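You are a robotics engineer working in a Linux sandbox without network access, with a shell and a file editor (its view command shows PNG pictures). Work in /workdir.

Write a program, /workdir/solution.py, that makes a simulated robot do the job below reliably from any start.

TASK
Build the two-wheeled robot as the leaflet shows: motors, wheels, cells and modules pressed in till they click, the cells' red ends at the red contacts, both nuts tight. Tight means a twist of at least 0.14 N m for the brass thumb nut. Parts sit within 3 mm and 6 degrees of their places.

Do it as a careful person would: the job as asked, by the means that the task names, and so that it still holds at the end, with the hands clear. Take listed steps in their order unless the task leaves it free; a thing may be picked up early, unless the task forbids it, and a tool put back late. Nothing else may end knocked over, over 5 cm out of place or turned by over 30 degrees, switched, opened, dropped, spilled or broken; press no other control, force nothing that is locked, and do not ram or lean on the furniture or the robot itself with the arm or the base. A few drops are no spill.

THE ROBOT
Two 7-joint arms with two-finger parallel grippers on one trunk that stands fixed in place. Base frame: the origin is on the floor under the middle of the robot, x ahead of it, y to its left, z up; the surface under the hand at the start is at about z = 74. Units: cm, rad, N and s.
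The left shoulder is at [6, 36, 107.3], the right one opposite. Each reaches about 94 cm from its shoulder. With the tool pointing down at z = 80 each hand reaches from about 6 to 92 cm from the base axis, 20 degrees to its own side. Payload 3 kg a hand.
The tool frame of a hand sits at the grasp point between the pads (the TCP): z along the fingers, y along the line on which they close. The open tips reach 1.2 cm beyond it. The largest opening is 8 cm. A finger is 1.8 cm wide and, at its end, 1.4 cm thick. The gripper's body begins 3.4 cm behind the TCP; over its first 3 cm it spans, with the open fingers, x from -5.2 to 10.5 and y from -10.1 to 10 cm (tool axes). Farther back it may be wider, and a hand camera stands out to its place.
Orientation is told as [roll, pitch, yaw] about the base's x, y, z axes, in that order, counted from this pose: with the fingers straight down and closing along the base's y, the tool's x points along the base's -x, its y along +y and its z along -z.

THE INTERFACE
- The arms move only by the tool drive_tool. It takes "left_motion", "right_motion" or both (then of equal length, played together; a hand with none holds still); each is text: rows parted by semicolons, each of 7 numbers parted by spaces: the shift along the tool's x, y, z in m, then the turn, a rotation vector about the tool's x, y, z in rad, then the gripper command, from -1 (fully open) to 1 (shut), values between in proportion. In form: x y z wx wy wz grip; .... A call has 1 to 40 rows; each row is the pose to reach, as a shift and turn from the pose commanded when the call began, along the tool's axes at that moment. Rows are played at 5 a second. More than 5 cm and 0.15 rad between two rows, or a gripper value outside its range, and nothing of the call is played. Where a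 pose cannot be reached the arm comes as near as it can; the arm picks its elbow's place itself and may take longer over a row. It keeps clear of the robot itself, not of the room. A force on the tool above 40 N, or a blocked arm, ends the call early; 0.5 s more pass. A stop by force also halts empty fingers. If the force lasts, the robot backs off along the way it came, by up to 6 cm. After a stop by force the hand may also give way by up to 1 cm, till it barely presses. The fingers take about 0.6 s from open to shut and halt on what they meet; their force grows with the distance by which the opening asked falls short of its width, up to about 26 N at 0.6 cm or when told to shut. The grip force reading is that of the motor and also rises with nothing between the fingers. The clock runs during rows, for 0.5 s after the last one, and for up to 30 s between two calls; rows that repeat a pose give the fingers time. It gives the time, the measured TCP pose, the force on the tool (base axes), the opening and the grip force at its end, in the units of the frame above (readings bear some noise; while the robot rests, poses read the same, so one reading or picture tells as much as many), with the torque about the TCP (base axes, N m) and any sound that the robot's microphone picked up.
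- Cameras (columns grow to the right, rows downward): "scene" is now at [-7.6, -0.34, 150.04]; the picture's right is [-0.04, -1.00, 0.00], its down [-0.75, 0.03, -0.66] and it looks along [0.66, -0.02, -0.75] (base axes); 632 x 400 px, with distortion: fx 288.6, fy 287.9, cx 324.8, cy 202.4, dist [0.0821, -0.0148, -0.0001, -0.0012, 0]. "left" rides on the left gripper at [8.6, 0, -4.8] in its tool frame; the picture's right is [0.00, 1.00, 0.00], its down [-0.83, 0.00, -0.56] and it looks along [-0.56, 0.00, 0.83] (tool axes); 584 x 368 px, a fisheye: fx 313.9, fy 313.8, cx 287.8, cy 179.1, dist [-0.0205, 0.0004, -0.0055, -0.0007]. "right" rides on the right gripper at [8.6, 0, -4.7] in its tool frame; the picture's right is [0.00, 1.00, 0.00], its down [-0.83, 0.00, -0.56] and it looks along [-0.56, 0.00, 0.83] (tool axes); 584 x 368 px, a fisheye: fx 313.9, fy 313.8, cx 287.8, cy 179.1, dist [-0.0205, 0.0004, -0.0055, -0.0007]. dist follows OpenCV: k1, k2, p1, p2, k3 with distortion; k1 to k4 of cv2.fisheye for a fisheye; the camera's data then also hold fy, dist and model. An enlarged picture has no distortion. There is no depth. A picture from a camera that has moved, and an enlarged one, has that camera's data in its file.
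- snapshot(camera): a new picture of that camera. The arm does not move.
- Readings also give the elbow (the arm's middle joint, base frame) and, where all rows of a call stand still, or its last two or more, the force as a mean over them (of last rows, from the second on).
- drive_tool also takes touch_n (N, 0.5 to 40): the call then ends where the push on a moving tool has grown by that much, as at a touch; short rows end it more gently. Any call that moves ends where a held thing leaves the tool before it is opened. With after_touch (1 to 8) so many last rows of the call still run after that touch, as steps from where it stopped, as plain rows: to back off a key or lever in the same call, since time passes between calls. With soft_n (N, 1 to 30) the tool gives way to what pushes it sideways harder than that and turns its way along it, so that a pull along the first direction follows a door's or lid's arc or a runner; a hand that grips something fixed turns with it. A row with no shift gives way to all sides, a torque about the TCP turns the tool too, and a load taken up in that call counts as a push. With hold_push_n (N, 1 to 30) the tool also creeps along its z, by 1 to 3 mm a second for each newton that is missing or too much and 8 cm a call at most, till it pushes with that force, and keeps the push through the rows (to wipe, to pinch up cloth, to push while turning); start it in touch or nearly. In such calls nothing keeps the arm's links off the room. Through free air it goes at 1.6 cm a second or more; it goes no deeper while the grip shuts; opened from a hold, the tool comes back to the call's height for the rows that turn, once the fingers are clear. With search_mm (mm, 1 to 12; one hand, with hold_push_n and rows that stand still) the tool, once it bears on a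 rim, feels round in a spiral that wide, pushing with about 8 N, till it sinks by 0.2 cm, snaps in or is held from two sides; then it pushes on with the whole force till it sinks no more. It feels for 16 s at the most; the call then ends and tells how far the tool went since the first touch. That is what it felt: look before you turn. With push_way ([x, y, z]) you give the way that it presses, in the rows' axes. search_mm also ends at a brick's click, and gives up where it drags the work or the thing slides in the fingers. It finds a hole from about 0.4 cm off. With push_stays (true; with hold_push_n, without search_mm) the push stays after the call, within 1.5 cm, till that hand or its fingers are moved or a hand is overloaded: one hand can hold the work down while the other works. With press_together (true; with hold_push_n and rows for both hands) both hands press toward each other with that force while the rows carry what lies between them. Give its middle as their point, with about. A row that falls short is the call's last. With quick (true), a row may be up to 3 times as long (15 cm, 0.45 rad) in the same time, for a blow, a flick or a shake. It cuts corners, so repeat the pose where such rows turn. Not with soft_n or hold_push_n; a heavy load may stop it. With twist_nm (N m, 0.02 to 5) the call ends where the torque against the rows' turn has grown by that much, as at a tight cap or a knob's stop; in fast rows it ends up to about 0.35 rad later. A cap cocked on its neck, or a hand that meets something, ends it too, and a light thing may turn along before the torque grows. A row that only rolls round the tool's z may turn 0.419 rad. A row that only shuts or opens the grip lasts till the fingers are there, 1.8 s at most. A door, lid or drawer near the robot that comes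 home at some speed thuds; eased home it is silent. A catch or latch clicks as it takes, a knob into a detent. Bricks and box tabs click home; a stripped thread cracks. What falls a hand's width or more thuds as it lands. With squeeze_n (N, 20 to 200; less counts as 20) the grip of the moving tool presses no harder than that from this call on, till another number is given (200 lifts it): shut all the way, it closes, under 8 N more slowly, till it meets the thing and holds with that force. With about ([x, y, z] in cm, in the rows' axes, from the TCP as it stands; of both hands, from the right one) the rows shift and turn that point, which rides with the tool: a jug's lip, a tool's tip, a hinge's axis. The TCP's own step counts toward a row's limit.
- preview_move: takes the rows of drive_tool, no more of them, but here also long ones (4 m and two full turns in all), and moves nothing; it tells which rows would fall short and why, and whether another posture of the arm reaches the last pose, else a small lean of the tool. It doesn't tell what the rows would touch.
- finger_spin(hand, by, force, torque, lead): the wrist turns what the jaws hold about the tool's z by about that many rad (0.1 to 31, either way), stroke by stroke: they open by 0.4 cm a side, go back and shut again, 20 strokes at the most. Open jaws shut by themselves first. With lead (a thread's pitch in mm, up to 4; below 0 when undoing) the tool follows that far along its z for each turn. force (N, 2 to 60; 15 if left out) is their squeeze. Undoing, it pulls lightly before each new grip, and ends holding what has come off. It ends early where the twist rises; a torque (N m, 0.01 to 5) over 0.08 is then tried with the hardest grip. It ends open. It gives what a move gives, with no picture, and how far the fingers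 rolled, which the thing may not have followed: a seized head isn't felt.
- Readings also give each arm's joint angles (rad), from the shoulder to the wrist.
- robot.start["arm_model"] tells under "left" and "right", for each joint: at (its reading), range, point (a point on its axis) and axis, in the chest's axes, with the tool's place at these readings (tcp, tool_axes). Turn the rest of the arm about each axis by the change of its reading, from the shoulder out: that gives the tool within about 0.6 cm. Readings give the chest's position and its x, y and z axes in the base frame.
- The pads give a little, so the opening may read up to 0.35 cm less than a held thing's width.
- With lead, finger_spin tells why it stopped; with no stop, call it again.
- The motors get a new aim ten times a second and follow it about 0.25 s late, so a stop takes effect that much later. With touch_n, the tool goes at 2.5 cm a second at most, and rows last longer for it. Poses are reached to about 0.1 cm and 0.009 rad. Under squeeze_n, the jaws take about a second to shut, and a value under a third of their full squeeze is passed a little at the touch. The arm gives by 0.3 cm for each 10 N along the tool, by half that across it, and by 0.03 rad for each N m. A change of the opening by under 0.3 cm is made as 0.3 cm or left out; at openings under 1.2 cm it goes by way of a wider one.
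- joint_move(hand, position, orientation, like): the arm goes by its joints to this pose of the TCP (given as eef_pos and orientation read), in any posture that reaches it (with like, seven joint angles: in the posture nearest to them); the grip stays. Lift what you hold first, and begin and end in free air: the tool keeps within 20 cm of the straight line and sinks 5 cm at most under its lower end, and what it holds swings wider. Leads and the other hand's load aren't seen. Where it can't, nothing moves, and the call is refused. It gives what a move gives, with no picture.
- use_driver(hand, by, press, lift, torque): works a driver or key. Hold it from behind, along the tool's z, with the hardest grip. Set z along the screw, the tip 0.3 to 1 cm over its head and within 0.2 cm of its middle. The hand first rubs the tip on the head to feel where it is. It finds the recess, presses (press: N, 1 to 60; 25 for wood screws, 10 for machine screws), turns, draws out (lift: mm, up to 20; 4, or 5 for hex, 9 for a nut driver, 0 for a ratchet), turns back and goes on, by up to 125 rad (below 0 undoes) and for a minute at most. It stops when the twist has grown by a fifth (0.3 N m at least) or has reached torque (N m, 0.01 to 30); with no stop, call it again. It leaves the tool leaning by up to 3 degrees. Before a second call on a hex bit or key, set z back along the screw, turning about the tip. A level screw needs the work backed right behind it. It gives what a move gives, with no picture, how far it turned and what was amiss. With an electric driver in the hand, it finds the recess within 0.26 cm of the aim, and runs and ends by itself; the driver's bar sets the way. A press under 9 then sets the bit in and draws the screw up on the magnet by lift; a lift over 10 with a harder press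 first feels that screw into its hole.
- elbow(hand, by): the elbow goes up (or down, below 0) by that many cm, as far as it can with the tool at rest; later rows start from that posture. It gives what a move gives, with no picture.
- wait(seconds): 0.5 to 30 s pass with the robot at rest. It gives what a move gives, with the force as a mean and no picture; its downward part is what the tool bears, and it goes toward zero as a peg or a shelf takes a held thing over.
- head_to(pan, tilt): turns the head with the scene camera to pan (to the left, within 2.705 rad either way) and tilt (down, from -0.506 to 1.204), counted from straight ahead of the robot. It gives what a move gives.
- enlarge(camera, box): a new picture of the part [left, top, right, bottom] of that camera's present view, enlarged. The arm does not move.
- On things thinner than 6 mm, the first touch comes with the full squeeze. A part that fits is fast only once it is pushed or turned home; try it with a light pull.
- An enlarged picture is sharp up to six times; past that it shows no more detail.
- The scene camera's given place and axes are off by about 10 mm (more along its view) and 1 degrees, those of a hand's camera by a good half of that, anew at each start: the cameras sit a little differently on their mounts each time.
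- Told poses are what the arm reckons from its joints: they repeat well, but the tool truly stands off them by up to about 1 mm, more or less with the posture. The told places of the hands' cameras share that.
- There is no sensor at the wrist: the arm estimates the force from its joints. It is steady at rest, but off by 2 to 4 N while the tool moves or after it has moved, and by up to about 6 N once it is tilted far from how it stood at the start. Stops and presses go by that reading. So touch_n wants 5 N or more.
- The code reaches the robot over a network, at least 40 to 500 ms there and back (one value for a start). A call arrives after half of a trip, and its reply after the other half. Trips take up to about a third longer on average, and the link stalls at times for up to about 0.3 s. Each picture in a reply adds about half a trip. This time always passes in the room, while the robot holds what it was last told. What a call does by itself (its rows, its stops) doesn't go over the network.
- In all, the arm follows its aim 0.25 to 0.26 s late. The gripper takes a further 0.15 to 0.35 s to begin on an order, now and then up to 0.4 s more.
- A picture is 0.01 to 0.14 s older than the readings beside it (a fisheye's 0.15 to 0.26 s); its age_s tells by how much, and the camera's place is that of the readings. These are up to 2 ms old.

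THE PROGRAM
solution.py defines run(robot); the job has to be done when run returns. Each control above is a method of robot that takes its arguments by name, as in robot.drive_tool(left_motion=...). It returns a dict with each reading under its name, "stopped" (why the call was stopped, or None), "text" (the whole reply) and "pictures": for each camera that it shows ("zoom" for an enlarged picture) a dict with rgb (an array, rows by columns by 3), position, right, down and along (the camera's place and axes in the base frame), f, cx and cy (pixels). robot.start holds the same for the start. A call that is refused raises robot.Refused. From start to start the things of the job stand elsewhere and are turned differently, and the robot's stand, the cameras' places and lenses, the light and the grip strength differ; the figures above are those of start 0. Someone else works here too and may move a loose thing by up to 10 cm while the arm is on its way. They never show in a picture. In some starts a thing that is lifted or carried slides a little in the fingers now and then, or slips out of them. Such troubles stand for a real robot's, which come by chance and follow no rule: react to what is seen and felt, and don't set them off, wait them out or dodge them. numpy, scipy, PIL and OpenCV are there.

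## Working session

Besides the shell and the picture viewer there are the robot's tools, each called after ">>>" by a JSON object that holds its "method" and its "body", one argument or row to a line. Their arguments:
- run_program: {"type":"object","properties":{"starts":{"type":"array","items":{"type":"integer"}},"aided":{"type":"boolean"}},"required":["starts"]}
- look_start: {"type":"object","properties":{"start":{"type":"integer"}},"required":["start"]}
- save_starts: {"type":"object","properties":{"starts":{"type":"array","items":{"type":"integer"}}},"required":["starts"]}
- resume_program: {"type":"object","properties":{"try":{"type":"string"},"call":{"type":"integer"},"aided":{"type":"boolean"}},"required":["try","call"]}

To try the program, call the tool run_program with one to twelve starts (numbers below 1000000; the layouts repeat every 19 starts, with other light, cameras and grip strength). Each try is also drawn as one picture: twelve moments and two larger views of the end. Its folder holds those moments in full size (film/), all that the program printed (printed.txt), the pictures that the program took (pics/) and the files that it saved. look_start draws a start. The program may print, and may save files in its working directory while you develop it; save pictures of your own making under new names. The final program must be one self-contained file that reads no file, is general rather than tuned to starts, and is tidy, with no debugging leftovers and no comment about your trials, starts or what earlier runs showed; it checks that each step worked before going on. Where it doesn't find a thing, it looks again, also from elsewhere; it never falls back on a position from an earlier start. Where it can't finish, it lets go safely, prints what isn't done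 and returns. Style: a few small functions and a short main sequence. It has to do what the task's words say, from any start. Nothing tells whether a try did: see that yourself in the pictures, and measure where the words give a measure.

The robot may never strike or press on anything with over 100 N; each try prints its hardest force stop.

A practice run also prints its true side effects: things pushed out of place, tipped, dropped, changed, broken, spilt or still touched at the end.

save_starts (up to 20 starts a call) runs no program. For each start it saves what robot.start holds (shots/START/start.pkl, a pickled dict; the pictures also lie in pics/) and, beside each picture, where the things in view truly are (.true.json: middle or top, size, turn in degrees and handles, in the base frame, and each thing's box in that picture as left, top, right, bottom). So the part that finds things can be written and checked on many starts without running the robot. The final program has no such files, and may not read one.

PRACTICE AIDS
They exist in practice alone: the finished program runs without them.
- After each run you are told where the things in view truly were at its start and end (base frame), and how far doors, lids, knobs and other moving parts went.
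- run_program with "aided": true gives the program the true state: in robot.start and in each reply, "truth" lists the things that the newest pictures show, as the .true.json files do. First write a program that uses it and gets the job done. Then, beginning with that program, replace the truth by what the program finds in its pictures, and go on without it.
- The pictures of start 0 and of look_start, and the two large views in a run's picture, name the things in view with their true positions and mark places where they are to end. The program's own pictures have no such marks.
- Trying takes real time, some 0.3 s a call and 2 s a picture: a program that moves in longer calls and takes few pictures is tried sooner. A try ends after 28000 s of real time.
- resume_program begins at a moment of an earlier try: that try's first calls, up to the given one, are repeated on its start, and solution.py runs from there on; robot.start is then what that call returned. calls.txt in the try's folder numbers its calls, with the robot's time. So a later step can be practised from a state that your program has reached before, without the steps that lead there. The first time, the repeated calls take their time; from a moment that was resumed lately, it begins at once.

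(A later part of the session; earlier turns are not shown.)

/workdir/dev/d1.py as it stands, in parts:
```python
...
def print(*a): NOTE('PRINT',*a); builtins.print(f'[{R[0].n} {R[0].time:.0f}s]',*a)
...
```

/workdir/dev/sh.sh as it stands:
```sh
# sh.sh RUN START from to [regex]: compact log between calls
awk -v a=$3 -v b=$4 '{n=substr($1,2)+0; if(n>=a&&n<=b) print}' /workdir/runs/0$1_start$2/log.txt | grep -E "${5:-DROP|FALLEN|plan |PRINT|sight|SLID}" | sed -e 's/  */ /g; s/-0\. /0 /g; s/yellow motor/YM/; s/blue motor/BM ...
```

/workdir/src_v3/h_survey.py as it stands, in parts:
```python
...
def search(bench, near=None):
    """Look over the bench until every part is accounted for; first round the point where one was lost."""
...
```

>>> {"method": "run_program", "body": {
  "starts": [114,115,116,117,118,119,120,121,122,107],
  "aided": true
}}

```text
start 114: the program ran to its end; ended at 1403 s after 528 calls; force stops 0; side effects: none; picture: runs/030_start114/film.png
truly, at the start (base frame, cm): tall spacer middle [81.4, 1.0, 75.4], turned 143.0 degrees; tall spacer middle [52.0, 11.6, 75.4], turned -16.0 degrees; carrier deck middle [77.7, -19.6, 75.5], turned -90.0 degrees; yellow drive motor middle [56.1, 17.9, 75.1], turned -102.0 degrees; drive wheel middle [71.5, 19.0, 77.0], turned 90.0 degrees; blue drive motor middle [47.5, -0.9, 75.1], turned -11.0 degrees; drive wheel middle [71.5, -11.0, 77.0], turned 90.0 degrees; long battery cell middle [46.4, 24.1, 74.9], turned -146.0 degrees; long battery cell middle [78.1, 35.3, 74.9], turned 161.0 degrees; brass thumb nut middle [75.6, 25.7, 74.8], turned -127.0 degrees; brass thumb nut middle [84.7, 35.8, 74.8], turned 134.0 degrees; buzzer module middle [64.5, -10.5, 74.9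], turned -103.0 degrees; main controller module middle [50.8, -21.5, 74.6], turned 14.0 degrees; motor driver module middle [58.3, -24.6, 75.0], turned -61.0 degrees; screen module middle [63.9, -21.7, 74.6], turned -90.0 degrees; distance sensor middle [79.7, -10.7, 74.8], turned -103.0 degrees
truly, at the end (base frame, cm): tall spacer middle [67.4, 3.9, 78.5], turned -74.0 degrees; tall spacer middle [61.7, 4.0, 78.5], turned -100.0 degrees; carrier deck middle [64.4, 4.0, 80.4], turned -90.0 degrees; yellow drive motor middle [64.6, 7.4, 78.2], turned -90.0 degrees; drive wheel middle [62.5, 9.5, 78.2], turned 179.0 degrees; blue drive motor middle [64.6, 0.6, 78.2], turned -90.0 degrees; drive wheel middle [62.5, -1.6, 78.2], turned 7.0 degrees; long battery cell middle [72.8, 4.0, 78.0], turned -90.0 degrees; long battery cell middle [69.7, 4.0, 78.0], turned -91.0 degrees; brass thumb nut middle [61.6, 4.0, 80.9], turned -147.0 degrees; brass thumb nut middle [67.4, 4.0, 80.9], turned 123.0 degrees; buzzer module middle [61.1, 0.9, 81.0], turned -90.0 degrees; main controller module middle [64.5, 4.0, 80.8], turned -90.0 degrees; motor driver module middle [68.9, 7.0, 81.1], turned -90.0 degrees; screen module middle [68.8, 1.2, 80.8], turned -90.0 degrees; distance sensor middle [59.3, 4.1, 81.6], turned -90.0 degrees
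[439 1198s] buzzer: it was not gripped as meant

start 115: the program ran to its end; ended at 1831 s after 641 calls; force stops 0; side effects: none; picture: runs/030_start115/film.png
truly, at the start (base frame, cm): tall spacer middle [42.9, 23.2, 75.4], turned 43.0 degrees; tall spacer middle [76.2, 0.3, 75.4], turned -68.0 degrees; carrier deck middle [70.5, -26.8, 75.7], turned -84.0 degrees; yellow drive motor middle [49.3, 12.1, 75.1], turned 50.0 degrees; drive wheel middle [66.5, 14.0, 77.0], turned 90.0 degrees; blue drive motor middle [40.3, -7.0, 75.1], turned 69.0 degrees; drive wheel middle [66.5, -16.0, 77.0], turned 90.0 degrees; long battery cell middle [39.9, 11.9, 74.9], turned 2.0 degrees; long battery cell middle [57.3, 23.5, 75.2], turned -90.0 degrees; brass thumb nut middle [73.5, 8.8, 74.8], turned -177.0 degrees; brass thumb nut middle [61.6, 26.1, 74.8], turned -156.0 degrees; buzzer module middle [77.9, -4.5, 74.9], turned -45.0 degrees; main controller module middle [60.3, -41.3, 74.6], turned 28.0 degrees; motor driver module middle [51.5, -32.4, 75.0], turned -118.0 degrees; screen module middle [47.4, -8.7, 74.6], turned 104.0 degrees; distance sensor middle [58.7, 15.0, 74.8], turned -29.0 degrees
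truly, at the end (base frame, cm): tall spacer middle [56.5, -1.0, 78.5], turned -30.0 degrees; tall spacer middle [62.3, -1.1, 78.5], turned -158.0 degrees; carrier deck middle [59.3, -1.1, 80.4], turned -90.0 degrees; yellow drive motor middle [59.6, 2.4, 78.2], turned -90.0 degrees; drive wheel middle [57.5, 4.5, 78.2], turned 4.0 degrees; blue drive motor middle [59.6, -4.4, 78.2], turned -90.0 degrees; drive wheel middle [57.5, -6.6, 78.2], turned 179.0 degrees; long battery cell middle [64.7, -1.0, 78.0], turned -90.0 degrees; long battery cell middle [67.8, -1.0, 78.0], turned -90.0 degrees; brass thumb nut middle [62.4, -1.0, 80.9], turned 150.0 degrees; brass thumb nut middle [56.6, -1.0, 80.9], turned -171.0 degrees; buzzer module middle [56.0, -4.2, 81.0], turned -90.0 degrees; main controller module middle [59.4, -1.1, 80.8], turned -91.0 degrees; motor driver module middle [63.7, 1.9, 81.1], turned -90.0 degrees; screen module middle [63.7, -3.9, 80.8], turned -90.0 degrees; distance sensor middle [54.1, -1.0, 81.6], turned -90.0 degrees

start 116: the program ran to its end; ended at 1415 s after 567 calls; force stops 0; side effects: none; picture: runs/030_start116/film.png
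truly, at the start (base frame, cm): tall spacer middle [43.5, 25.3, 75.4], turned -129.0 degrees; tall spacer middle [78.9, 4.3, 75.4], turned 114.0 degrees; carrier deck middle [75.5, -25.1, 75.7], turned -95.0 degrees; yellow drive motor middle [54.3, 12.1, 75.1], turned 75.0 degrees; drive wheel middle [71.5, 14.0, 77.0], turned 90.0 degrees; blue drive motor middle [59.5, -14.4, 75.1], turned -163.0 degrees; drive wheel middle [71.5, -16.0, 77.0], turned 90.0 degrees; long battery cell middle [38.9, 12.5, 74.9], turned 116.0 degrees; long battery cell middle [68.0, 22.6, 74.9], turned 129.0 degrees; brass thumb nut middle [63.5, 10.4, 74.8], turned 22.0 degrees; brass thumb nut middle [87.9, 25.4, 74.8], turned -64.0 degrees; buzzer module middle [79.2, -2.0, 74.9], turned 39.0 degrees; main controller module middle [44.3, -30.4, 74.6], turned 150.0 degrees; motor driver module middle [55.9, -29.5, 75.0], turned 179.0 degrees; screen module middle [53.5, -18.7, 74.6], turned -44.0 degrees; distance sensor middle [49.5, -1.2, 74.8], turned 154.0 degrees
truly, at the end (base frame, cm): tall spacer middle [61.6, -1.1, 78.5], turned 154.0 degrees; tall spacer middle [67.4, -1.1, 78.5], turned 64.0 degrees; carrier deck middle [64.3, -1.0, 80.4], turned -90.0 degrees; yellow drive motor middle [64.6, 2.4, 78.2], turned -90.0 degrees; drive wheel middle [62.5, 4.5, 78.2], turned 6.0 degrees; blue drive motor middle [64.6, -4.4, 78.2], turned -90.0 degrees; drive wheel middle [62.5, -6.6, 78.2], turned 179.0 degrees; long battery cell middle [72.8, -1.0, 78.0], turned -90.0 degrees; long battery cell middle [69.7, -1.0, 78.0], turned -90.0 degrees; brass thumb nut middle [61.6, -1.0, 80.9], turned 90.0 degrees; brass thumb nut middle [67.4, -1.0, 80.9], turned 111.0 degrees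; buzzer module middle [61.0, -4.2, 81.0], turned -90.0 degrees; main controller module middle [64.4, -1.0, 80.8], turned -90.0 degrees; motor driver module middle [68.8, 1.9, 81.1], turned -90.0 degrees; screen module middle [68.7, -3.9, 80.8], turned -90.0 degrees; distance sensor middle [59.2, -1.0, 81.6], turned -90.0 degrees

start 117: the program ran to its end; ended at 1861 s after 669 calls; force stops 0; side effects: none; picture: runs/030_start117/film.png
truly, at the start (base frame, cm): tall spacer middle [67.9, 16.1, 75.4], turned 94.0 degrees; tall spacer middle [52.9, 30.0, 75.4], turned -72.0 degrees; carrier deck middle [75.7, -31.5, 75.7], turned -85.0 degrees; yellow drive motor middle [47.1, -5.0, 75.1], turned 110.0 degrees; drive wheel middle [71.5, 9.0, 77.0], turned 90.0 degrees; blue drive motor middle [67.8, -15.3, 75.1], turned -100.0 degrees; drive wheel middle [71.5, -21.0, 77.0], turned 90.0 degrees; long battery cell middle [60.4, 8.8, 74.9], turned -177.0 degrees; long battery cell middle [73.9, 16.9, 74.9], turned -167.0 degrees; brass thumb nut middle [82.4, 9.1, 74.8], turned -71.0 degrees; brass thumb nut middle [83.4, 24.0, 74.8], turned -65.0 degrees; buzzer module middle [80.8, -8.0, 74.9], turned 65.0 degrees; main controller module middle [45.9, -32.7, 74.6], turned 118.0 degrees; motor driver module middle [53.7, -27.7, 75.0], turned -105.0 degrees; screen module middle [77.8, -13.9, 74.6], turned -172.0 degrees; distance sensor middle [60.0, -15.7, 74.8], turned 112.0 degrees
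truly, at the end (base frame, cm): tall spacer middle [67.4, -6.0, 78.5], turned 10.0 degrees; tall spacer middle [61.6, -6.0, 78.5], turned -144.0 degrees; carrier deck middle [64.3, -6.0, 80.4], turned -91.0 degrees; yellow drive motor middle [64.6, -2.6, 78.2], turned -90.0 degrees; drive wheel middle [62.5, -0.4, 78.2], turned 3.0 degrees; blue drive motor middle [64.6, -9.4, 78.2], turned -90.0 degrees; drive wheel middle [62.5, -11.5, 78.2], turned 168.0 degrees; long battery cell middle [69.7, -6.0, 78.0], turned -90.0 degrees; long battery cell middle [72.8, -6.0, 78.0], turned -90.0 degrees; brass thumb nut middle [67.4, -6.0, 80.9], turned 20.0 degrees; brass thumb nut middle [61.6, -6.0, 80.9], turned -76.0 degrees; buzzer module middle [61.0, -9.2, 81.0], turned -90.0 degrees; main controller module middle [64.4, -6.0, 80.8], turned -91.0 degrees; motor driver module middle [68.7, -3.1, 81.1], turned -91.0 degrees; screen module middle [68.7, -8.9, 80.8], turned -91.0 degrees; distance sensor middle [59.1, -5.9, 81.6], turned -91.0 degrees

start 118: the program ran to its end; ended at 1748 s after 654 calls; force stops 1, the hardest at 40 N; side effects: none; picture: runs/030_start118/film.png
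truly, at the start (base frame, cm): tall spacer middle [48.8, 18.6, 75.4], turned 168.0 degrees; tall spacer middle [78.2, 25.7, 75.4], turned -82.0 degrees; carrier deck middle [67.5, -24.7, 75.5], turned -96.0 degrees; yellow drive motor middle [58.7, 11.8, 75.1], turned 52.0 degrees; drive wheel middle [66.5, 14.0, 77.0], turned 90.0 degrees; blue drive motor middle [44.2, -4.4, 75.1], turned -171.0 degrees; drive wheel middle [66.5, -16.0, 77.0], turned 90.0 degrees; long battery cell middle [44.1, 28.5, 74.9], turned 3.0 degrees; long battery cell middle [54.0, 32.8, 74.9], turned 93.0 degrees; brass thumb nut middle [66.2, 20.1, 74.8], turned 56.0 degrees; brass thumb nut middle [61.4, 28.7, 74.8], turned -32.0 degrees; buzzer module middle [78.1, -8.1, 74.9], turned -2.0 degrees; main controller module middle [40.9, -13.0, 74.6], turned 81.0 degrees; motor driver module middle [49.3, -16.9, 75.0], turned 34.0 degrees; screen module middle [52.0, -22.8, 74.6], turned 42.0 degrees; distance sensor middle [36.3, -28.4, 74.8], turned 103.0 degrees
truly, at the end (base frame, cm): tall spacer middle [62.4, -1.0, 78.5], turned 83.0 degrees; tall spacer middle [56.6, -1.1, 78.5], turned -157.0 degrees; carrier deck middle [59.4, -1.0, 80.4], turned -90.0 degrees; yellow drive motor middle [59.6, 2.4, 78.2], turned -90.0 degrees; drive wheel middle [57.5, 4.5, 78.2], turned 6.0 degrees; blue drive motor middle [59.6, -4.4, 78.2], turned -90.0 degrees; drive wheel middle [57.5, -6.6, 78.2], turned 179.0 degrees; long battery cell middle [64.7, -1.0, 78.0], turned -90.0 degrees; long battery cell middle [67.8, -1.0, 78.0], turned -90.0 degrees; brass thumb nut middle [62.4, -1.0, 80.9], turned 35.0 degrees; brass thumb nut middle [56.6, -1.0, 80.9], turned -50.0 degrees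; buzzer module middle [56.1, -4.2, 81.0], turned -90.0 degrees; main controller module middle [59.5, -1.0, 80.8], turned -90.0 degrees; motor driver module middle [63.8, 2.0, 81.1], turned -90.0 degrees; screen module middle [63.8, -3.8, 80.8], turned -90.0 degrees; distance sensor middle [54.2, -1.0, 81.6], turned -90.0 degrees
[86 199s] blue motor: it is not where it was

start 119: the program ran to its end; ended at 1549 s after 569 calls; force stops 0; side effects: none; picture: runs/030_start119/film.png
truly, at the start (base frame, cm): tall spacer middle [78.6, -13.5, 75.4], turned 159.0 degrees; tall spacer middle [57.9, 6.9, 75.4], turned -129.0 degrees; carrier deck middle [70.6, -25.1, 75.7], turned -94.0 degrees; yellow drive motor middle [37.5, 5.3, 75.1], turned -121.0 degrees; drive wheel middle [66.5, 14.0, 77.0], turned 90.0 degrees; blue drive motor middle [56.7, -14.6, 75.1], turned 115.0 degrees; drive wheel middle [66.5, -16.0, 77.0], turned 90.0 degrees; long battery cell middle [40.9, 30.0, 74.9], turned -113.0 degrees; long battery cell middle [46.6, 5.5, 74.9], turned -59.0 degrees; brass thumb nut middle [78.5, 16.6, 74.8], turned -35.0 degrees; brass thumb nut middle [79.0, 30.5, 74.8], turned -104.0 degrees; buzzer module middle [76.1, -7.3, 74.9], turned 43.0 degrees; main controller module middle [38.3, -18.7, 74.6], turned -119.0 degrees; motor driver module middle [45.4, -29.5, 75.0], turned -96.0 degrees; screen module middle [51.4, -22.6, 74.6], turned -54.0 degrees; distance sensor middle [41.4, -4.7, 74.8], turned -60.0 degrees
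truly, at the end (base frame, cm): tall spacer middle [56.6, -0.9, 78.5], turned -120.0 degrees; tall spacer middle [62.4, -0.9, 78.5], turned 18.0 degrees; carrier deck middle [59.4, -0.9, 80.4], turned -91.0 degrees; yellow drive motor middle [59.6, 2.5, 78.2], turned -90.0 degrees; drive wheel middle [57.5, 4.6, 78.2], turned 1.0 degrees; blue drive motor middle [59.6, -4.3, 78.2], turned -90.0 degrees; drive wheel middle [57.5, -6.5, 78.2], turned 180.0 degrees; long battery cell middle [67.8, -0.9, 78.0], turned -90.0 degrees; long battery cell middle [64.7, -0.9, 78.0], turned -90.0 degrees; brass thumb nut middle [62.4, -0.9, 80.9], turned -50.0 degrees; brass thumb nut middle [56.6, -0.9, 80.9], turned -107.0 degrees; buzzer module middle [56.1, -4.1, 81.0], turned -91.0 degrees; main controller module middle [59.5, -0.9, 80.8], turned -91.0 degrees; motor driver module middle [63.8, 2.0, 81.1], turned -91.0 degrees; screen module middle [63.8, -3.8, 80.8], turned -90.0 degrees; distance sensor middle [54.2, -0.9, 81.6], turned -90.0 degrees
[115 272s] wheel: it slipped out of the fingers

start 120: the program ran to its end; ended at 1877 s after 701 calls; force stops 0; side effects: none; picture: runs/030_start120/film.png
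truly, at the start (base frame, cm): tall spacer middle [76.3, 46.0, 75.4], turned -45.0 degrees; tall spacer middle [81.0, 43.6, 75.4], turned -41.0 degrees; carrier deck middle [75.3, -18.0, 75.7], turned -76.0 degrees; yellow drive motor middle [55.0, 20.1, 75.1], turned -148.0 degrees; drive wheel middle [71.5, 24.0, 77.0], turned 90.0 degrees; blue drive motor middle [49.9, 4.9, 75.1], turned -35.0 degrees; drive wheel middle [71.5, -6.0, 77.0], turned 90.0 degrees; long battery cell middle [57.7, 33.5, 75.2], turned -90.0 degrees; long battery cell middle [73.7, 30.8, 74.9], turned -135.0 degrees; brass thumb nut middle [80.9, 16.6, 74.8], turned -3.0 degrees; brass thumb nut middle [78.8, 38.8, 74.8], turned 156.0 degrees; buzzer module middle [78.7, -0.8, 74.9], turned 18.0 degrees; main controller module middle [49.5, -15.1, 74.6], turned -40.0 degrees; motor driver module middle [64.7, -28.5, 75.0], turned 65.0 degrees; screen module middle [60.8, -17.8, 74.6], turned -38.0 degrees; distance sensor middle [79.2, 4.6, 74.8], turned 29.0 degrees
truly, at the end (base frame, cm): tall spacer middle [61.5, 9.1, 78.5], turned -129.0 degrees; tall spacer middle [67.3, 9.0, 78.5], turned -118.0 degrees; carrier deck middle [64.4, 9.0, 80.4], turned -90.0 degrees; yellow drive motor middle [64.6, 12.4, 78.2], turned -90.0 degrees; drive wheel middle [62.5, 14.6, 78.2], turned 0.0 degrees; blue drive motor middle [64.6, 5.6, 78.2], turned -90.0 degrees; drive wheel middle [62.5, 3.5, 78.2], turned 178.0 degrees; long battery cell middle [72.8, 9.0, 78.0], turned -90.0 degrees; long battery cell middle [69.7, 9.0, 78.0], turned -90.0 degrees; brass thumb nut middle [67.4, 9.0, 80.9], turned -12.0 degrees; brass thumb nut middle [61.6, 9.0, 80.9], turned 152.0 degrees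; buzzer module middle [61.1, 5.8, 81.0], turned -90.0 degrees; main controller module middle [64.5, 9.0, 80.8], turned -90.0 degrees; motor driver module middle [68.8, 12.0, 81.1], turned -90.0 degrees; screen module middle [68.8, 6.2, 80.8], turned -90.0 degrees; distance sensor middle [59.2, 9.0, 81.6], turned -89.0 degrees
[450 1247s] sensor: it is not where it was
[527 1446s] sensor: it could not be lined up
[604 1629s] controller: it does not go in
[654 1747s] controller: it does not go in

start 121: the program ran to its end; ended at 1586 s after 578 calls; force stops 0; side effects: none; picture: runs/030_start121/film.png
truly, at the start (base frame, cm): tall spacer middle [75.2, 5.6, 75.4], turned 24.0 degrees; tall spacer middle [79.1, 5.1, 75.4], turned -58.0 degrees; carrier deck middle [70.2, -26.1, 75.7], turned -106.0 degrees; yellow drive motor middle [44.5, 3.2, 75.1], turned 108.0 degrees; drive wheel middle [66.5, 14.0, 77.0], turned 90.0 degrees; blue drive motor middle [54.6, -10.5, 75.1], turned -23.0 degrees; drive wheel middle [66.5, -16.0, 77.0], turned 90.0 degrees; long battery cell middle [52.7, 23.5, 75.2], turned -90.0 degrees; long battery cell middle [69.9, 31.8, 74.9], turned -149.0 degrees; brass thumb nut middle [72.2, 17.8, 74.8], turned 26.0 degrees; brass thumb nut middle [84.7, 26.7, 74.8], turned 85.0 degrees; buzzer module middle [68.3, -10.3, 74.9], turned 52.0 degrees; main controller module middle [51.6, -20.0, 74.6], turned -68.0 degrees; motor driver module middle [58.8, -29.2, 75.0], turned -14.0 degrees; screen module middle [49.3, -12.2, 74.6], turned -109.0 degrees; distance sensor middle [53.4, -31.0, 74.8], turned -172.0 degrees
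truly, at the end (base frame, cm): tall spacer middle [56.6, -1.0, 78.5], turned -44.0 degrees; tall spacer middle [62.4, -1.0, 78.5], turned -136.0 degrees; carrier deck middle [59.4, -1.0, 80.4], turned -90.0 degrees; yellow drive motor middle [59.6, 2.4, 78.2], turned -90.0 degrees; drive wheel middle [57.5, 4.5, 78.2], turned 1.0 degrees; blue drive motor middle [59.6, -4.4, 78.2], turned -90.0 degrees; drive wheel middle [57.5, -6.6, 78.2], turned 179.0 degrees; long battery cell middle [67.8, -1.0, 78.0], turned -90.0 degrees; long battery cell middle [64.7, -1.0, 78.0], turned -91.0 degrees; brass thumb nut middle [56.6, -1.0, 80.9], turned 18.0 degrees; brass thumb nut middle [62.4, -1.0, 80.9], turned 101.0 degrees; buzzer module middle [56.2, -4.2, 81.0], turned -89.0 degrees; main controller module middle [59.5, -1.0, 80.8], turned -90.0 degrees; motor driver module middle [63.8, 2.0, 81.1], turned -90.0 degrees; screen module middle [63.9, -3.8, 80.8], turned -89.0 degrees; distance sensor middle [54.3, -1.0, 81.6], turned -89.0 degrees

start 122: the program ran to its end; ended at 1958 s after 710 calls; force stops 0; side effects: none; picture: runs/030_start122/film.png
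truly, at the start (base frame, cm): tall spacer middle [83.3, 22.3, 75.4], turned 98.0 degrees; tall spacer middle [47.6, 28.4, 75.4], turned 26.0 degrees; carrier deck middle [75.5, -22.3, 75.7], turned -99.0 degrees; yellow drive motor middle [56.8, 19.6, 75.1], turned 23.0 degrees; drive wheel middle [71.5, 19.0, 77.0], turned 90.0 degrees; blue drive motor middle [61.7, -6.6, 75.1], turned -142.0 degrees; drive wheel middle [71.5, -11.0, 77.0], turned 90.0 degrees; long battery cell middle [45.4, 15.3, 74.9], turned -144.0 degrees; long battery cell middle [65.9, 13.2, 74.9], turned 172.0 degrees; brass thumb nut middle [73.6, 27.7, 74.8], turned -165.0 degrees; brass thumb nut middle [87.1, 31.5, 74.8], turned 146.0 degrees; buzzer module middle [81.5, 2.4, 74.9], turned 56.0 degrees; main controller module middle [47.0, -30.4, 74.6], turned 53.0 degrees; motor driver module middle [68.8, -31.0, 75.0], turned -123.0 degrees; screen module middle [62.1, -14.6, 74.6], turned 48.0 degrees; distance sensor middle [63.3, 18.6, 74.8], turned 143.0 degrees
truly, at the end (base frame, cm): tall spacer middle [67.3, 4.0, 78.5], turned 7.0 degrees; tall spacer middle [61.5, 4.0, 78.5], turned -52.0 degrees; carrier deck middle [64.3, 3.9, 80.4], turned -90.0 degrees; yellow drive motor middle [64.6, 7.4, 78.2], turned -90.0 degrees; drive wheel middle [62.5, 9.5, 78.2], turned 2.0 degrees; blue drive motor middle [64.6, 0.6, 78.2], turned -90.0 degrees; drive wheel middle [62.5, -1.6, 78.2], turned -180.0 degrees; long battery cell middle [69.7, 4.0, 78.0], turned -91.0 degrees; long battery cell middle [72.8, 4.0, 78.0], turned -90.0 degrees; brass thumb nut middle [61.6, 4.0, 80.9], turned -173.0 degrees; brass thumb nut middle [67.4, 4.0, 80.9], turned 129.0 degrees;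 buzzer module middle [61.0, 0.7, 81.0], turned -89.0 degrees; main controller module middle [64.4, 3.9, 80.8], turned -90.0 degrees; motor driver module middle [68.7, 6.9, 81.1], turned -90.0 degrees; screen module middle [68.7, 1.1, 80.8], turned -90.0 degrees; distance sensor middle [59.1, 3.9, 81.6], turned -90.0 degrees

start 107: the program ran to its end; ended at 1741 s after 669 calls; force stops 0; side effects: none; picture: runs/030_start107/film.png
truly, at the start (base frame, cm): tall spacer middle [51.4, 14.2, 75.4], turned 180.0 degrees; tall spacer middle [71.6, 2.6, 75.4], turned 166.0 degrees; carrier deck middle [75.0, -33.7, 75.7], turned -84.0 degrees; yellow drive motor middle [49.0, -7.7, 75.1], turned -163.0 degrees; drive wheel middle [71.5, 9.0, 77.0], turned 90.0 degrees; blue drive motor middle [53.4, -24.1, 75.1], turned 123.0 degrees; drive wheel middle [71.5, -21.0, 77.0], turned 90.0 degrees; long battery cell middle [46.0, 21.0, 74.9], turned 22.0 degrees; long battery cell middle [64.3, 10.1, 74.9], turned -131.0 degrees; brass thumb nut middle [82.3, 9.2, 74.8], turned -40.0 degrees; brass thumb nut middle [74.5, 15.4, 74.8], turned -113.0 degrees; buzzer module middle [83.1, -8.3, 74.9], turned -21.0 degrees; main controller module middle [41.6, -36.1, 74.6], turned -30.0 degrees; motor driver module middle [62.4, -35.4, 75.0], turned 10.0 degrees; screen module middle [73.3, -14.3, 74.6], turned -83.0 degrees; distance sensor middle [61.0, -16.7, 74.8], turned 147.0 degrees
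truly, at the end (base frame, cm): tall spacer middle [61.6, -6.0, 78.5], turned 100.0 degrees; tall spacer middle [67.4, -6.0, 78.5], turned -168.0 degrees; carrier deck middle [64.5, -6.0, 80.4], turned -90.0 degrees; yellow drive motor middle [64.6, -2.6, 78.2], turned -90.0 degrees; drive wheel middle [62.5, -0.5, 78.2], turned 28.0 degrees; blue drive motor middle [64.6, -9.4, 78.2], turned -90.0 degrees; drive wheel middle [62.5, -11.6, 78.2], turned 167.0 degrees; long battery cell middle [69.7, -6.0, 78.0], turned -90.0 degrees; long battery cell middle [72.8, -6.0, 78.0], turned -90.0 degrees; brass thumb nut middle [67.4, -6.0, 80.9], turned -68.0 degrees; brass thumb nut middle [61.6, -6.0, 80.9], turned -128.0 degrees; buzzer module middle [61.2, -9.2, 81.0], turned -90.0 degrees; main controller module middle [64.6, -6.0, 80.8], turned -90.0 degrees; motor driver module middle [68.9, -3.0, 81.1], turned -90.0 degrees; screen module middle [68.9, -8.8, 80.7], turned -90.0 degrees; distance sensor middle [59.3, -6.1, 81.6], turned -90.0 degrees
[59 126s] yellow motor: it slipped out of the fingers
```

```bash
cd /workdir; grep -h -A7 "DRAG" runs/030_*/log.txt | grep -E "DRAG|FALLEN" | python -c "
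import sys,re,numpy as np
np.set_printoptions(precision=1,suppress=True)
last=None
for l in sys.stdin:
    v=[np.array(x.split(),float) for x in re.findall(r'\[([-0-9. ]+)\]',l)]
    if 'DRAG' in l: last=(l.split()[3],v)
    elif last and 'truth [' in l: print(last[0],'by',last[1][2],'lean',last[1][3][1],'went',(v[0]-last[1][0])[:2],re.search(r'tilt \d+',l).group(0)); last=None
" | sed 's/  */ /g' | head -40; bash dev/sh.sh 30 120 495 701 'plan |PRINT|meas|short|touch|search' 200 | grep -v -E "FALLEN"
```

```text
blue by [-3. 0. -0.] lean 0.0 went [-3. -0.] tilt 0
cell by [-2.8 -1. -0. ] lean 0.0 went [-2.7 -1. ] tilt 0
spacer by [-2.8 1. -0. ] lean 0.0 went [-1.8 1. ] tilt 0
nut by [-3. 0. -0.] lean -15.0 went [-1.9 -0.3] tilt 0
screen by [ 4.5 -7.8 0. ] lean 15.0 went [ 4.2 -7.4] tilt 0
driver by [-3. 0. -0.] lean 0.0 went [-2.7 0. ] tilt 0
controller by [-3. 0. -0.] lean 0.0 went [-2.9 0. ] tilt 0
yellow by [-1.5 2.6 0. ] lean 0.0 went [-1.4 2.7] tilt 0
blue by [-6. 0. 0.] lean 0.0 went [-5.9 -0. ] tilt 0
nut by [-3. 0. -0.] lean 0.0 went [-3. 0.] tilt 0
screen by [-9. 0. 0.] lean 0.0 went [-8.6 0. ] tilt 0
driver by [-3. 0. -0.] lean 0.0 went [-2.7 -0. ] tilt 0
buzzer by [-6.9 -5.8 0. ] lean 0.0 went [-6.3 -5.4] tilt 0
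sensor by [-3. 0. -0.] lean 0.0 went [-2.9 -0.2] tilt 90
yellow by [-6. 0. 0.] lean 0.0 went [-5.8 -0. ] tilt 0
blue by [-4.5 -7.8 0. ] lean 0.0 went [-3.3 -6.3] tilt 0
cell by [-4.6 3.9 -0. ] lean 0.0 went [-4.3 2.8] tilt 68
spacer by [-3. 0. -0.] lean 0.0 went [-2.5 -0.2] tilt 0
spacer by [-1.5 -2.6 0. ] lean 0.0 went [-1.1 -2.5] tilt 0
nut by [-8.5 3.1 -0. ] lean -15.0 went [-8.4 3.1] tilt 0
screen by [ 0.5 -3. -0. ] lean 0.0 went [ 0.5 -2.8] tilt 0
driver by [-3. 0. 0.] lean 0.0 went [-2.6 0. ] tilt 0
sensor by [-6.9 -5.8 -0. ] lean -15.0 went [0.8 0.2] tilt 90
yellow by [-9. 0. 0.] lean 0.0 went [-9. -0.1] tilt 0
cell by [-6. 0. 0.] lean 0.0 went [-1.4 0.1] tilt 90
spacer by [-3. 0. -0.] lean 0.0 went [-0.8 -0.4] tilt 0
spacer by [-3. 0. 0.] lean 0.0 went [-2.1 -0.3] tilt 0
nut by [-3. 0. 0.] lean 0.0 went [-3. -0.] tilt 0
screen by [-3. -0. 0.] lean 0.0 went [-2.8 -0.1] tilt 0
buzzer by [-4.5 -7.8 0. ] lean 0.0 went [-2.8 -4.6] tilt 0
sensor by [-3. 0. 0.] lean 0.0 went [0. 0.1] tilt 90
controller by [-3. 0. -0.] lean 0.0 went [-2.9 0.1] tilt 0
yellow by [-2.3 1.9 0. ] lean 0.0 went [-2.3 1.9] tilt 0
cell by [-3. 0. 0.] lean 0.0 went [-1.4 -0. ] tilt 90
spacer by [-3. 0. -0.] lean 0.0 went [-2.5 0.1] tilt 90
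nut by [-6. 0. 0.] lean 0.0 went [-6. 0.1] tilt 0
nut by [-3. 0. 0.] lean -15.0 went [-3. 0.1] tilt 0
screen by [-6. 0. -0.] lean 0.0 went [-6.1 0.1] tilt 0
buzzer by [-4.5 -7.8 -0. ] lean 15.0 went [-4.4 -7.7] tilt 0
controller by [-2.8 -1. 0. ] lean 0.0 went [-2.7 -1. ] tilt 0
[496] plan sensor [-20. -9. -1.58] [0. 0. 1.] gc 0.6 right cost 0.4 direct w 4.5 leans 0 0
[506] meas sensor [-0.06 0.09 0.02 -0.09 0.01 -0.12] seen 0.63 sup 735
[512] meas sensor [-0.04 0.01 -0.06 -0.04 0.02 -0.06] seen 0.57 sup 537
[517] meas sensor [0.03 -0.07 -0.02 0.01 0.01 -0.01] seen 0.62 sup 544
[522] meas sensor [-0.04 0.05 0.07 -0.01 0 -0.02] seen 0.59 sup 546
[527] meas sensor [0.02 -0.03 -0.05 -0.03 0.01 -0.06] seen 0.62 sup 574
[527] PRINT sensor: it could not be lined up
[529] meas sensor [-0.12 -0.03 0.03 -0.01 0 -0.04] seen 0.74 sup 859
[531] {'touch_n': 6} pos [46.36, -0.41, 77.3] F [-0.6, 2.0, 0.3] w 4.4 | | 
[541] plan sensor [-20.01 -9.01 -1.67] [0. 0. 1.] gc 1.2 right cost 1.9 direct w 1.2 leans 0 0
[549] meas sensor [-0.08 0.09 0.07 0.05 -0.03 0.1 ] seen 0.46 sup 360
[555] meas sensor [0.05 0.03 0.02 -0.01 -0.03 0.12] seen 0.39 sup 316
[560] meas sensor [-0.03 -0.36 0.18 -2.11 -0.57 -0.44] seen 0.46 sup 381
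[562] meas sensor [0.02 0 0.02 0 -0.01 0.11] seen 0.44 sup 360
[567] meas sensor [-0.01 -0.01 0 0 -0.01 -0.03] seen 0.44 sup 364
[572] {'touch_n': 8} pos [59.25, 9.11, 83.79] F [-0.8, 1.9, 1.1] w 1.18 | touch5 | 
[573] {'hold_push_n': 10, 'search_mm': 3} pos [59.17, 8.8, 83.3] F [2.1, 2.1, 1.5] w 1.18 | stopped in row 10 (right hand): it sank and bears again, or is held from two sides; the commanded pose is no
[574] {'touch_n': 6} pos [59.18, 8.8, 83.3] F [1.0, 1.2, 1.5] w 1.18 | touch3 | 
[574] short 0.31520417110936183
[575] {'touch_n': 22} pos [59.13, 8.85, 83.1] F [1.2, 3.4, 0.3] w 1.18 | touch13 | heard: snap
[577] plan controller [-16.93 -24.03 -2.4 ] [0 0. 1.] gc 0.0 right cost 1.1 direct w 5.6 leans 0 0
[585] meas controller [-0.09 0.13 -0.02 0.02 -0.06 -0.03] seen 0.55 sup 1064
[591] meas controller [-0.02 -0.02 0.01 0.06 -0.02 -0.06] seen 0.54 sup 911
[596] meas controller [0.01 -0.01 0.04 0.02 -0.01 -0.01] seen 0.52 sup 902
[601] {'touch_n': 8} pos [64.79, 8.65, 82.46] F [1.5, 1.7, 1.2] w 5.51 | touch5 | 
[602] {'hold_push_n': 10, 'search_mm': 3} pos [64.82, 8.59, 82.04] F [1.3, 1.9, 3.3] w 5.51 | stopped in row 10 (right hand): it sank and bears again, or is held from two sides; the commanded pose is 
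[603] {'touch_n': 6} pos [64.86, 8.58, 82.04] F [0.3, 1.9, 3.3] w 5.51 | touch3 | 
[604] PRINT controller: it does not go in
[606] meas controller [-0.01 0.06 -0.03 0. -0.01 0.03] seen 0.68 sup 1330
[608] {'touch_n': 6} pos [46.38, 0.07, 75.48] F [0.5, 0.3, 1.5] w 5.51 | | 
[618] plan controller [-20. -8.92 -2.44] [0 0. 1.] gc 0.2 right cost 2.8 direct w 5.6 leans 0 0
[630] meas controller [-0.09 -0.01 0 -0.01 -0.05 0.01] seen 0.58 sup 1127
[636] meas controller [0. 0.03 0.04 -0.01 -0.01 0.02] seen 0.50 sup 879
[641] meas controller [-0.01 0.01 0.01 -0.01 0. 0.02] seen 0.53 sup 932
[646] meas controller [0. -0.02 0. -0.01 0.01 0.04] seen 0.53 sup 941
[651] {'touch_n': 8} pos [64.73, 8.85, 82.76] F [0.5, 1.2, -0.6] w 5.48 | touch5 | 
[652] {'hold_push_n': 10, 'search_mm': 3} pos [65.12, 8.89, 82.16] F [0.4, 1.6, 2.4] w 5.48 | stopped in row 10 (right hand): it sank and bears again, or is held from two sides; the commanded pose is 
[653] {'touch_n': 6} pos [65.13, 8.92, 82.18] F [1.5, 3.6, 3.0] w 5.48 | touch3 | 
[654] PRINT controller: it does not go in
[656] meas controller [0.06 0.08 0.02 -0.04 0.05 0.01] seen 0.68 sup 1354
[658] {'touch_n': 6} pos [46.35, 0.08, 75.63] F [1.2, 0.8, 3.1] w 5.48 | | 
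[668] plan controller [-20.04 -8.92 -2.47] [0. 0. 1.] gc 0.2 left cost 3.1 direct w 5.6 leans 0 0
[678] meas controller [0.08 0.02 0.04 0.03 0.06 0.06] seen 0.55 sup 736
[684] meas controller [0.05 -0.01 0. -0.02 0.03 -0.04] seen 0.58 sup 882
[689] meas controller [-0.01 -0.01 0.01 0.03 -0.01 0.02] seen 0.56 sup 835
[694] {'touch_n': 8} pos [64.47, 8.97, 82.87] F [2.1, -2.8, 1.5] w 5.48 | touch7 | 
[695] {'hold_push_n': 10, 'search_mm': 3} pos [64.51, 9.1, 81.98] F [-1.5, -1.6, 2.2] w 5.48 | stopped in row 10 (left hand): it sank and bears again, or is held from two sides; the commanded pose is 
[696] {'touch_n': 6} pos [64.53, 9.09, 82.01] F [0.7, -2.9, 2.2] w 5.48 | touch2 | 
[696] short -0.11933681533657925
[697] {'touch_n': 22} pos [64.47, 9.06, 81.85] F [2.1, -4.1, 1.9] w 5.48 | touch11 | heard: snap
```

```bash
cd /workdir; ls; cat dev/cfg.py; wc -l src/*.py; cat build.py
```

```text
__pycache__
build.py
dev
final_v1.py
m.png
mont.py
pics
runs
shots
solution.py
src
src_v1
src_v2
src_v3
src_v4
src_v5
start0
v
FROM=None; UNTIL=16; MAXCALLS=1500; CHAOS=0; DRAG=0.35
  316 src/a_vis.py
  151 src/b_kit.py
  185 src/c_arm.py
   50 src/d_bench.py
  286 src/e_plan.py
   67 src/f_move.py
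  233 src/g_find.py
  183 src/h_survey.py
  339 src/i_steps.py
 1810 total
import sys,glob,re
src=''.join(open(f).read().rstrip('\n')+'\n\n\n' for f in sorted(glob.glob('/workdir/src/[a-z]_*.py'))).rstrip('\n')+'\n'
open('/workdir/dev/sol.py','w').write(src)
if len(sys.argv)>1:
    if sys.argv[1]!='final': src+='\n\n'+open(f'/workdir/dev/{sys.argv[1]}.py').read()
    else: src=re.sub(r'(?m)^ +(NOTE|LOG|ALTERNATIVES|PLANNED)\(.*\n','',src)
    compile(src,'solution.py','exec')
    open('/workdir/solution.py','w').write(src)
print(src.count('\n'),'lines')
```

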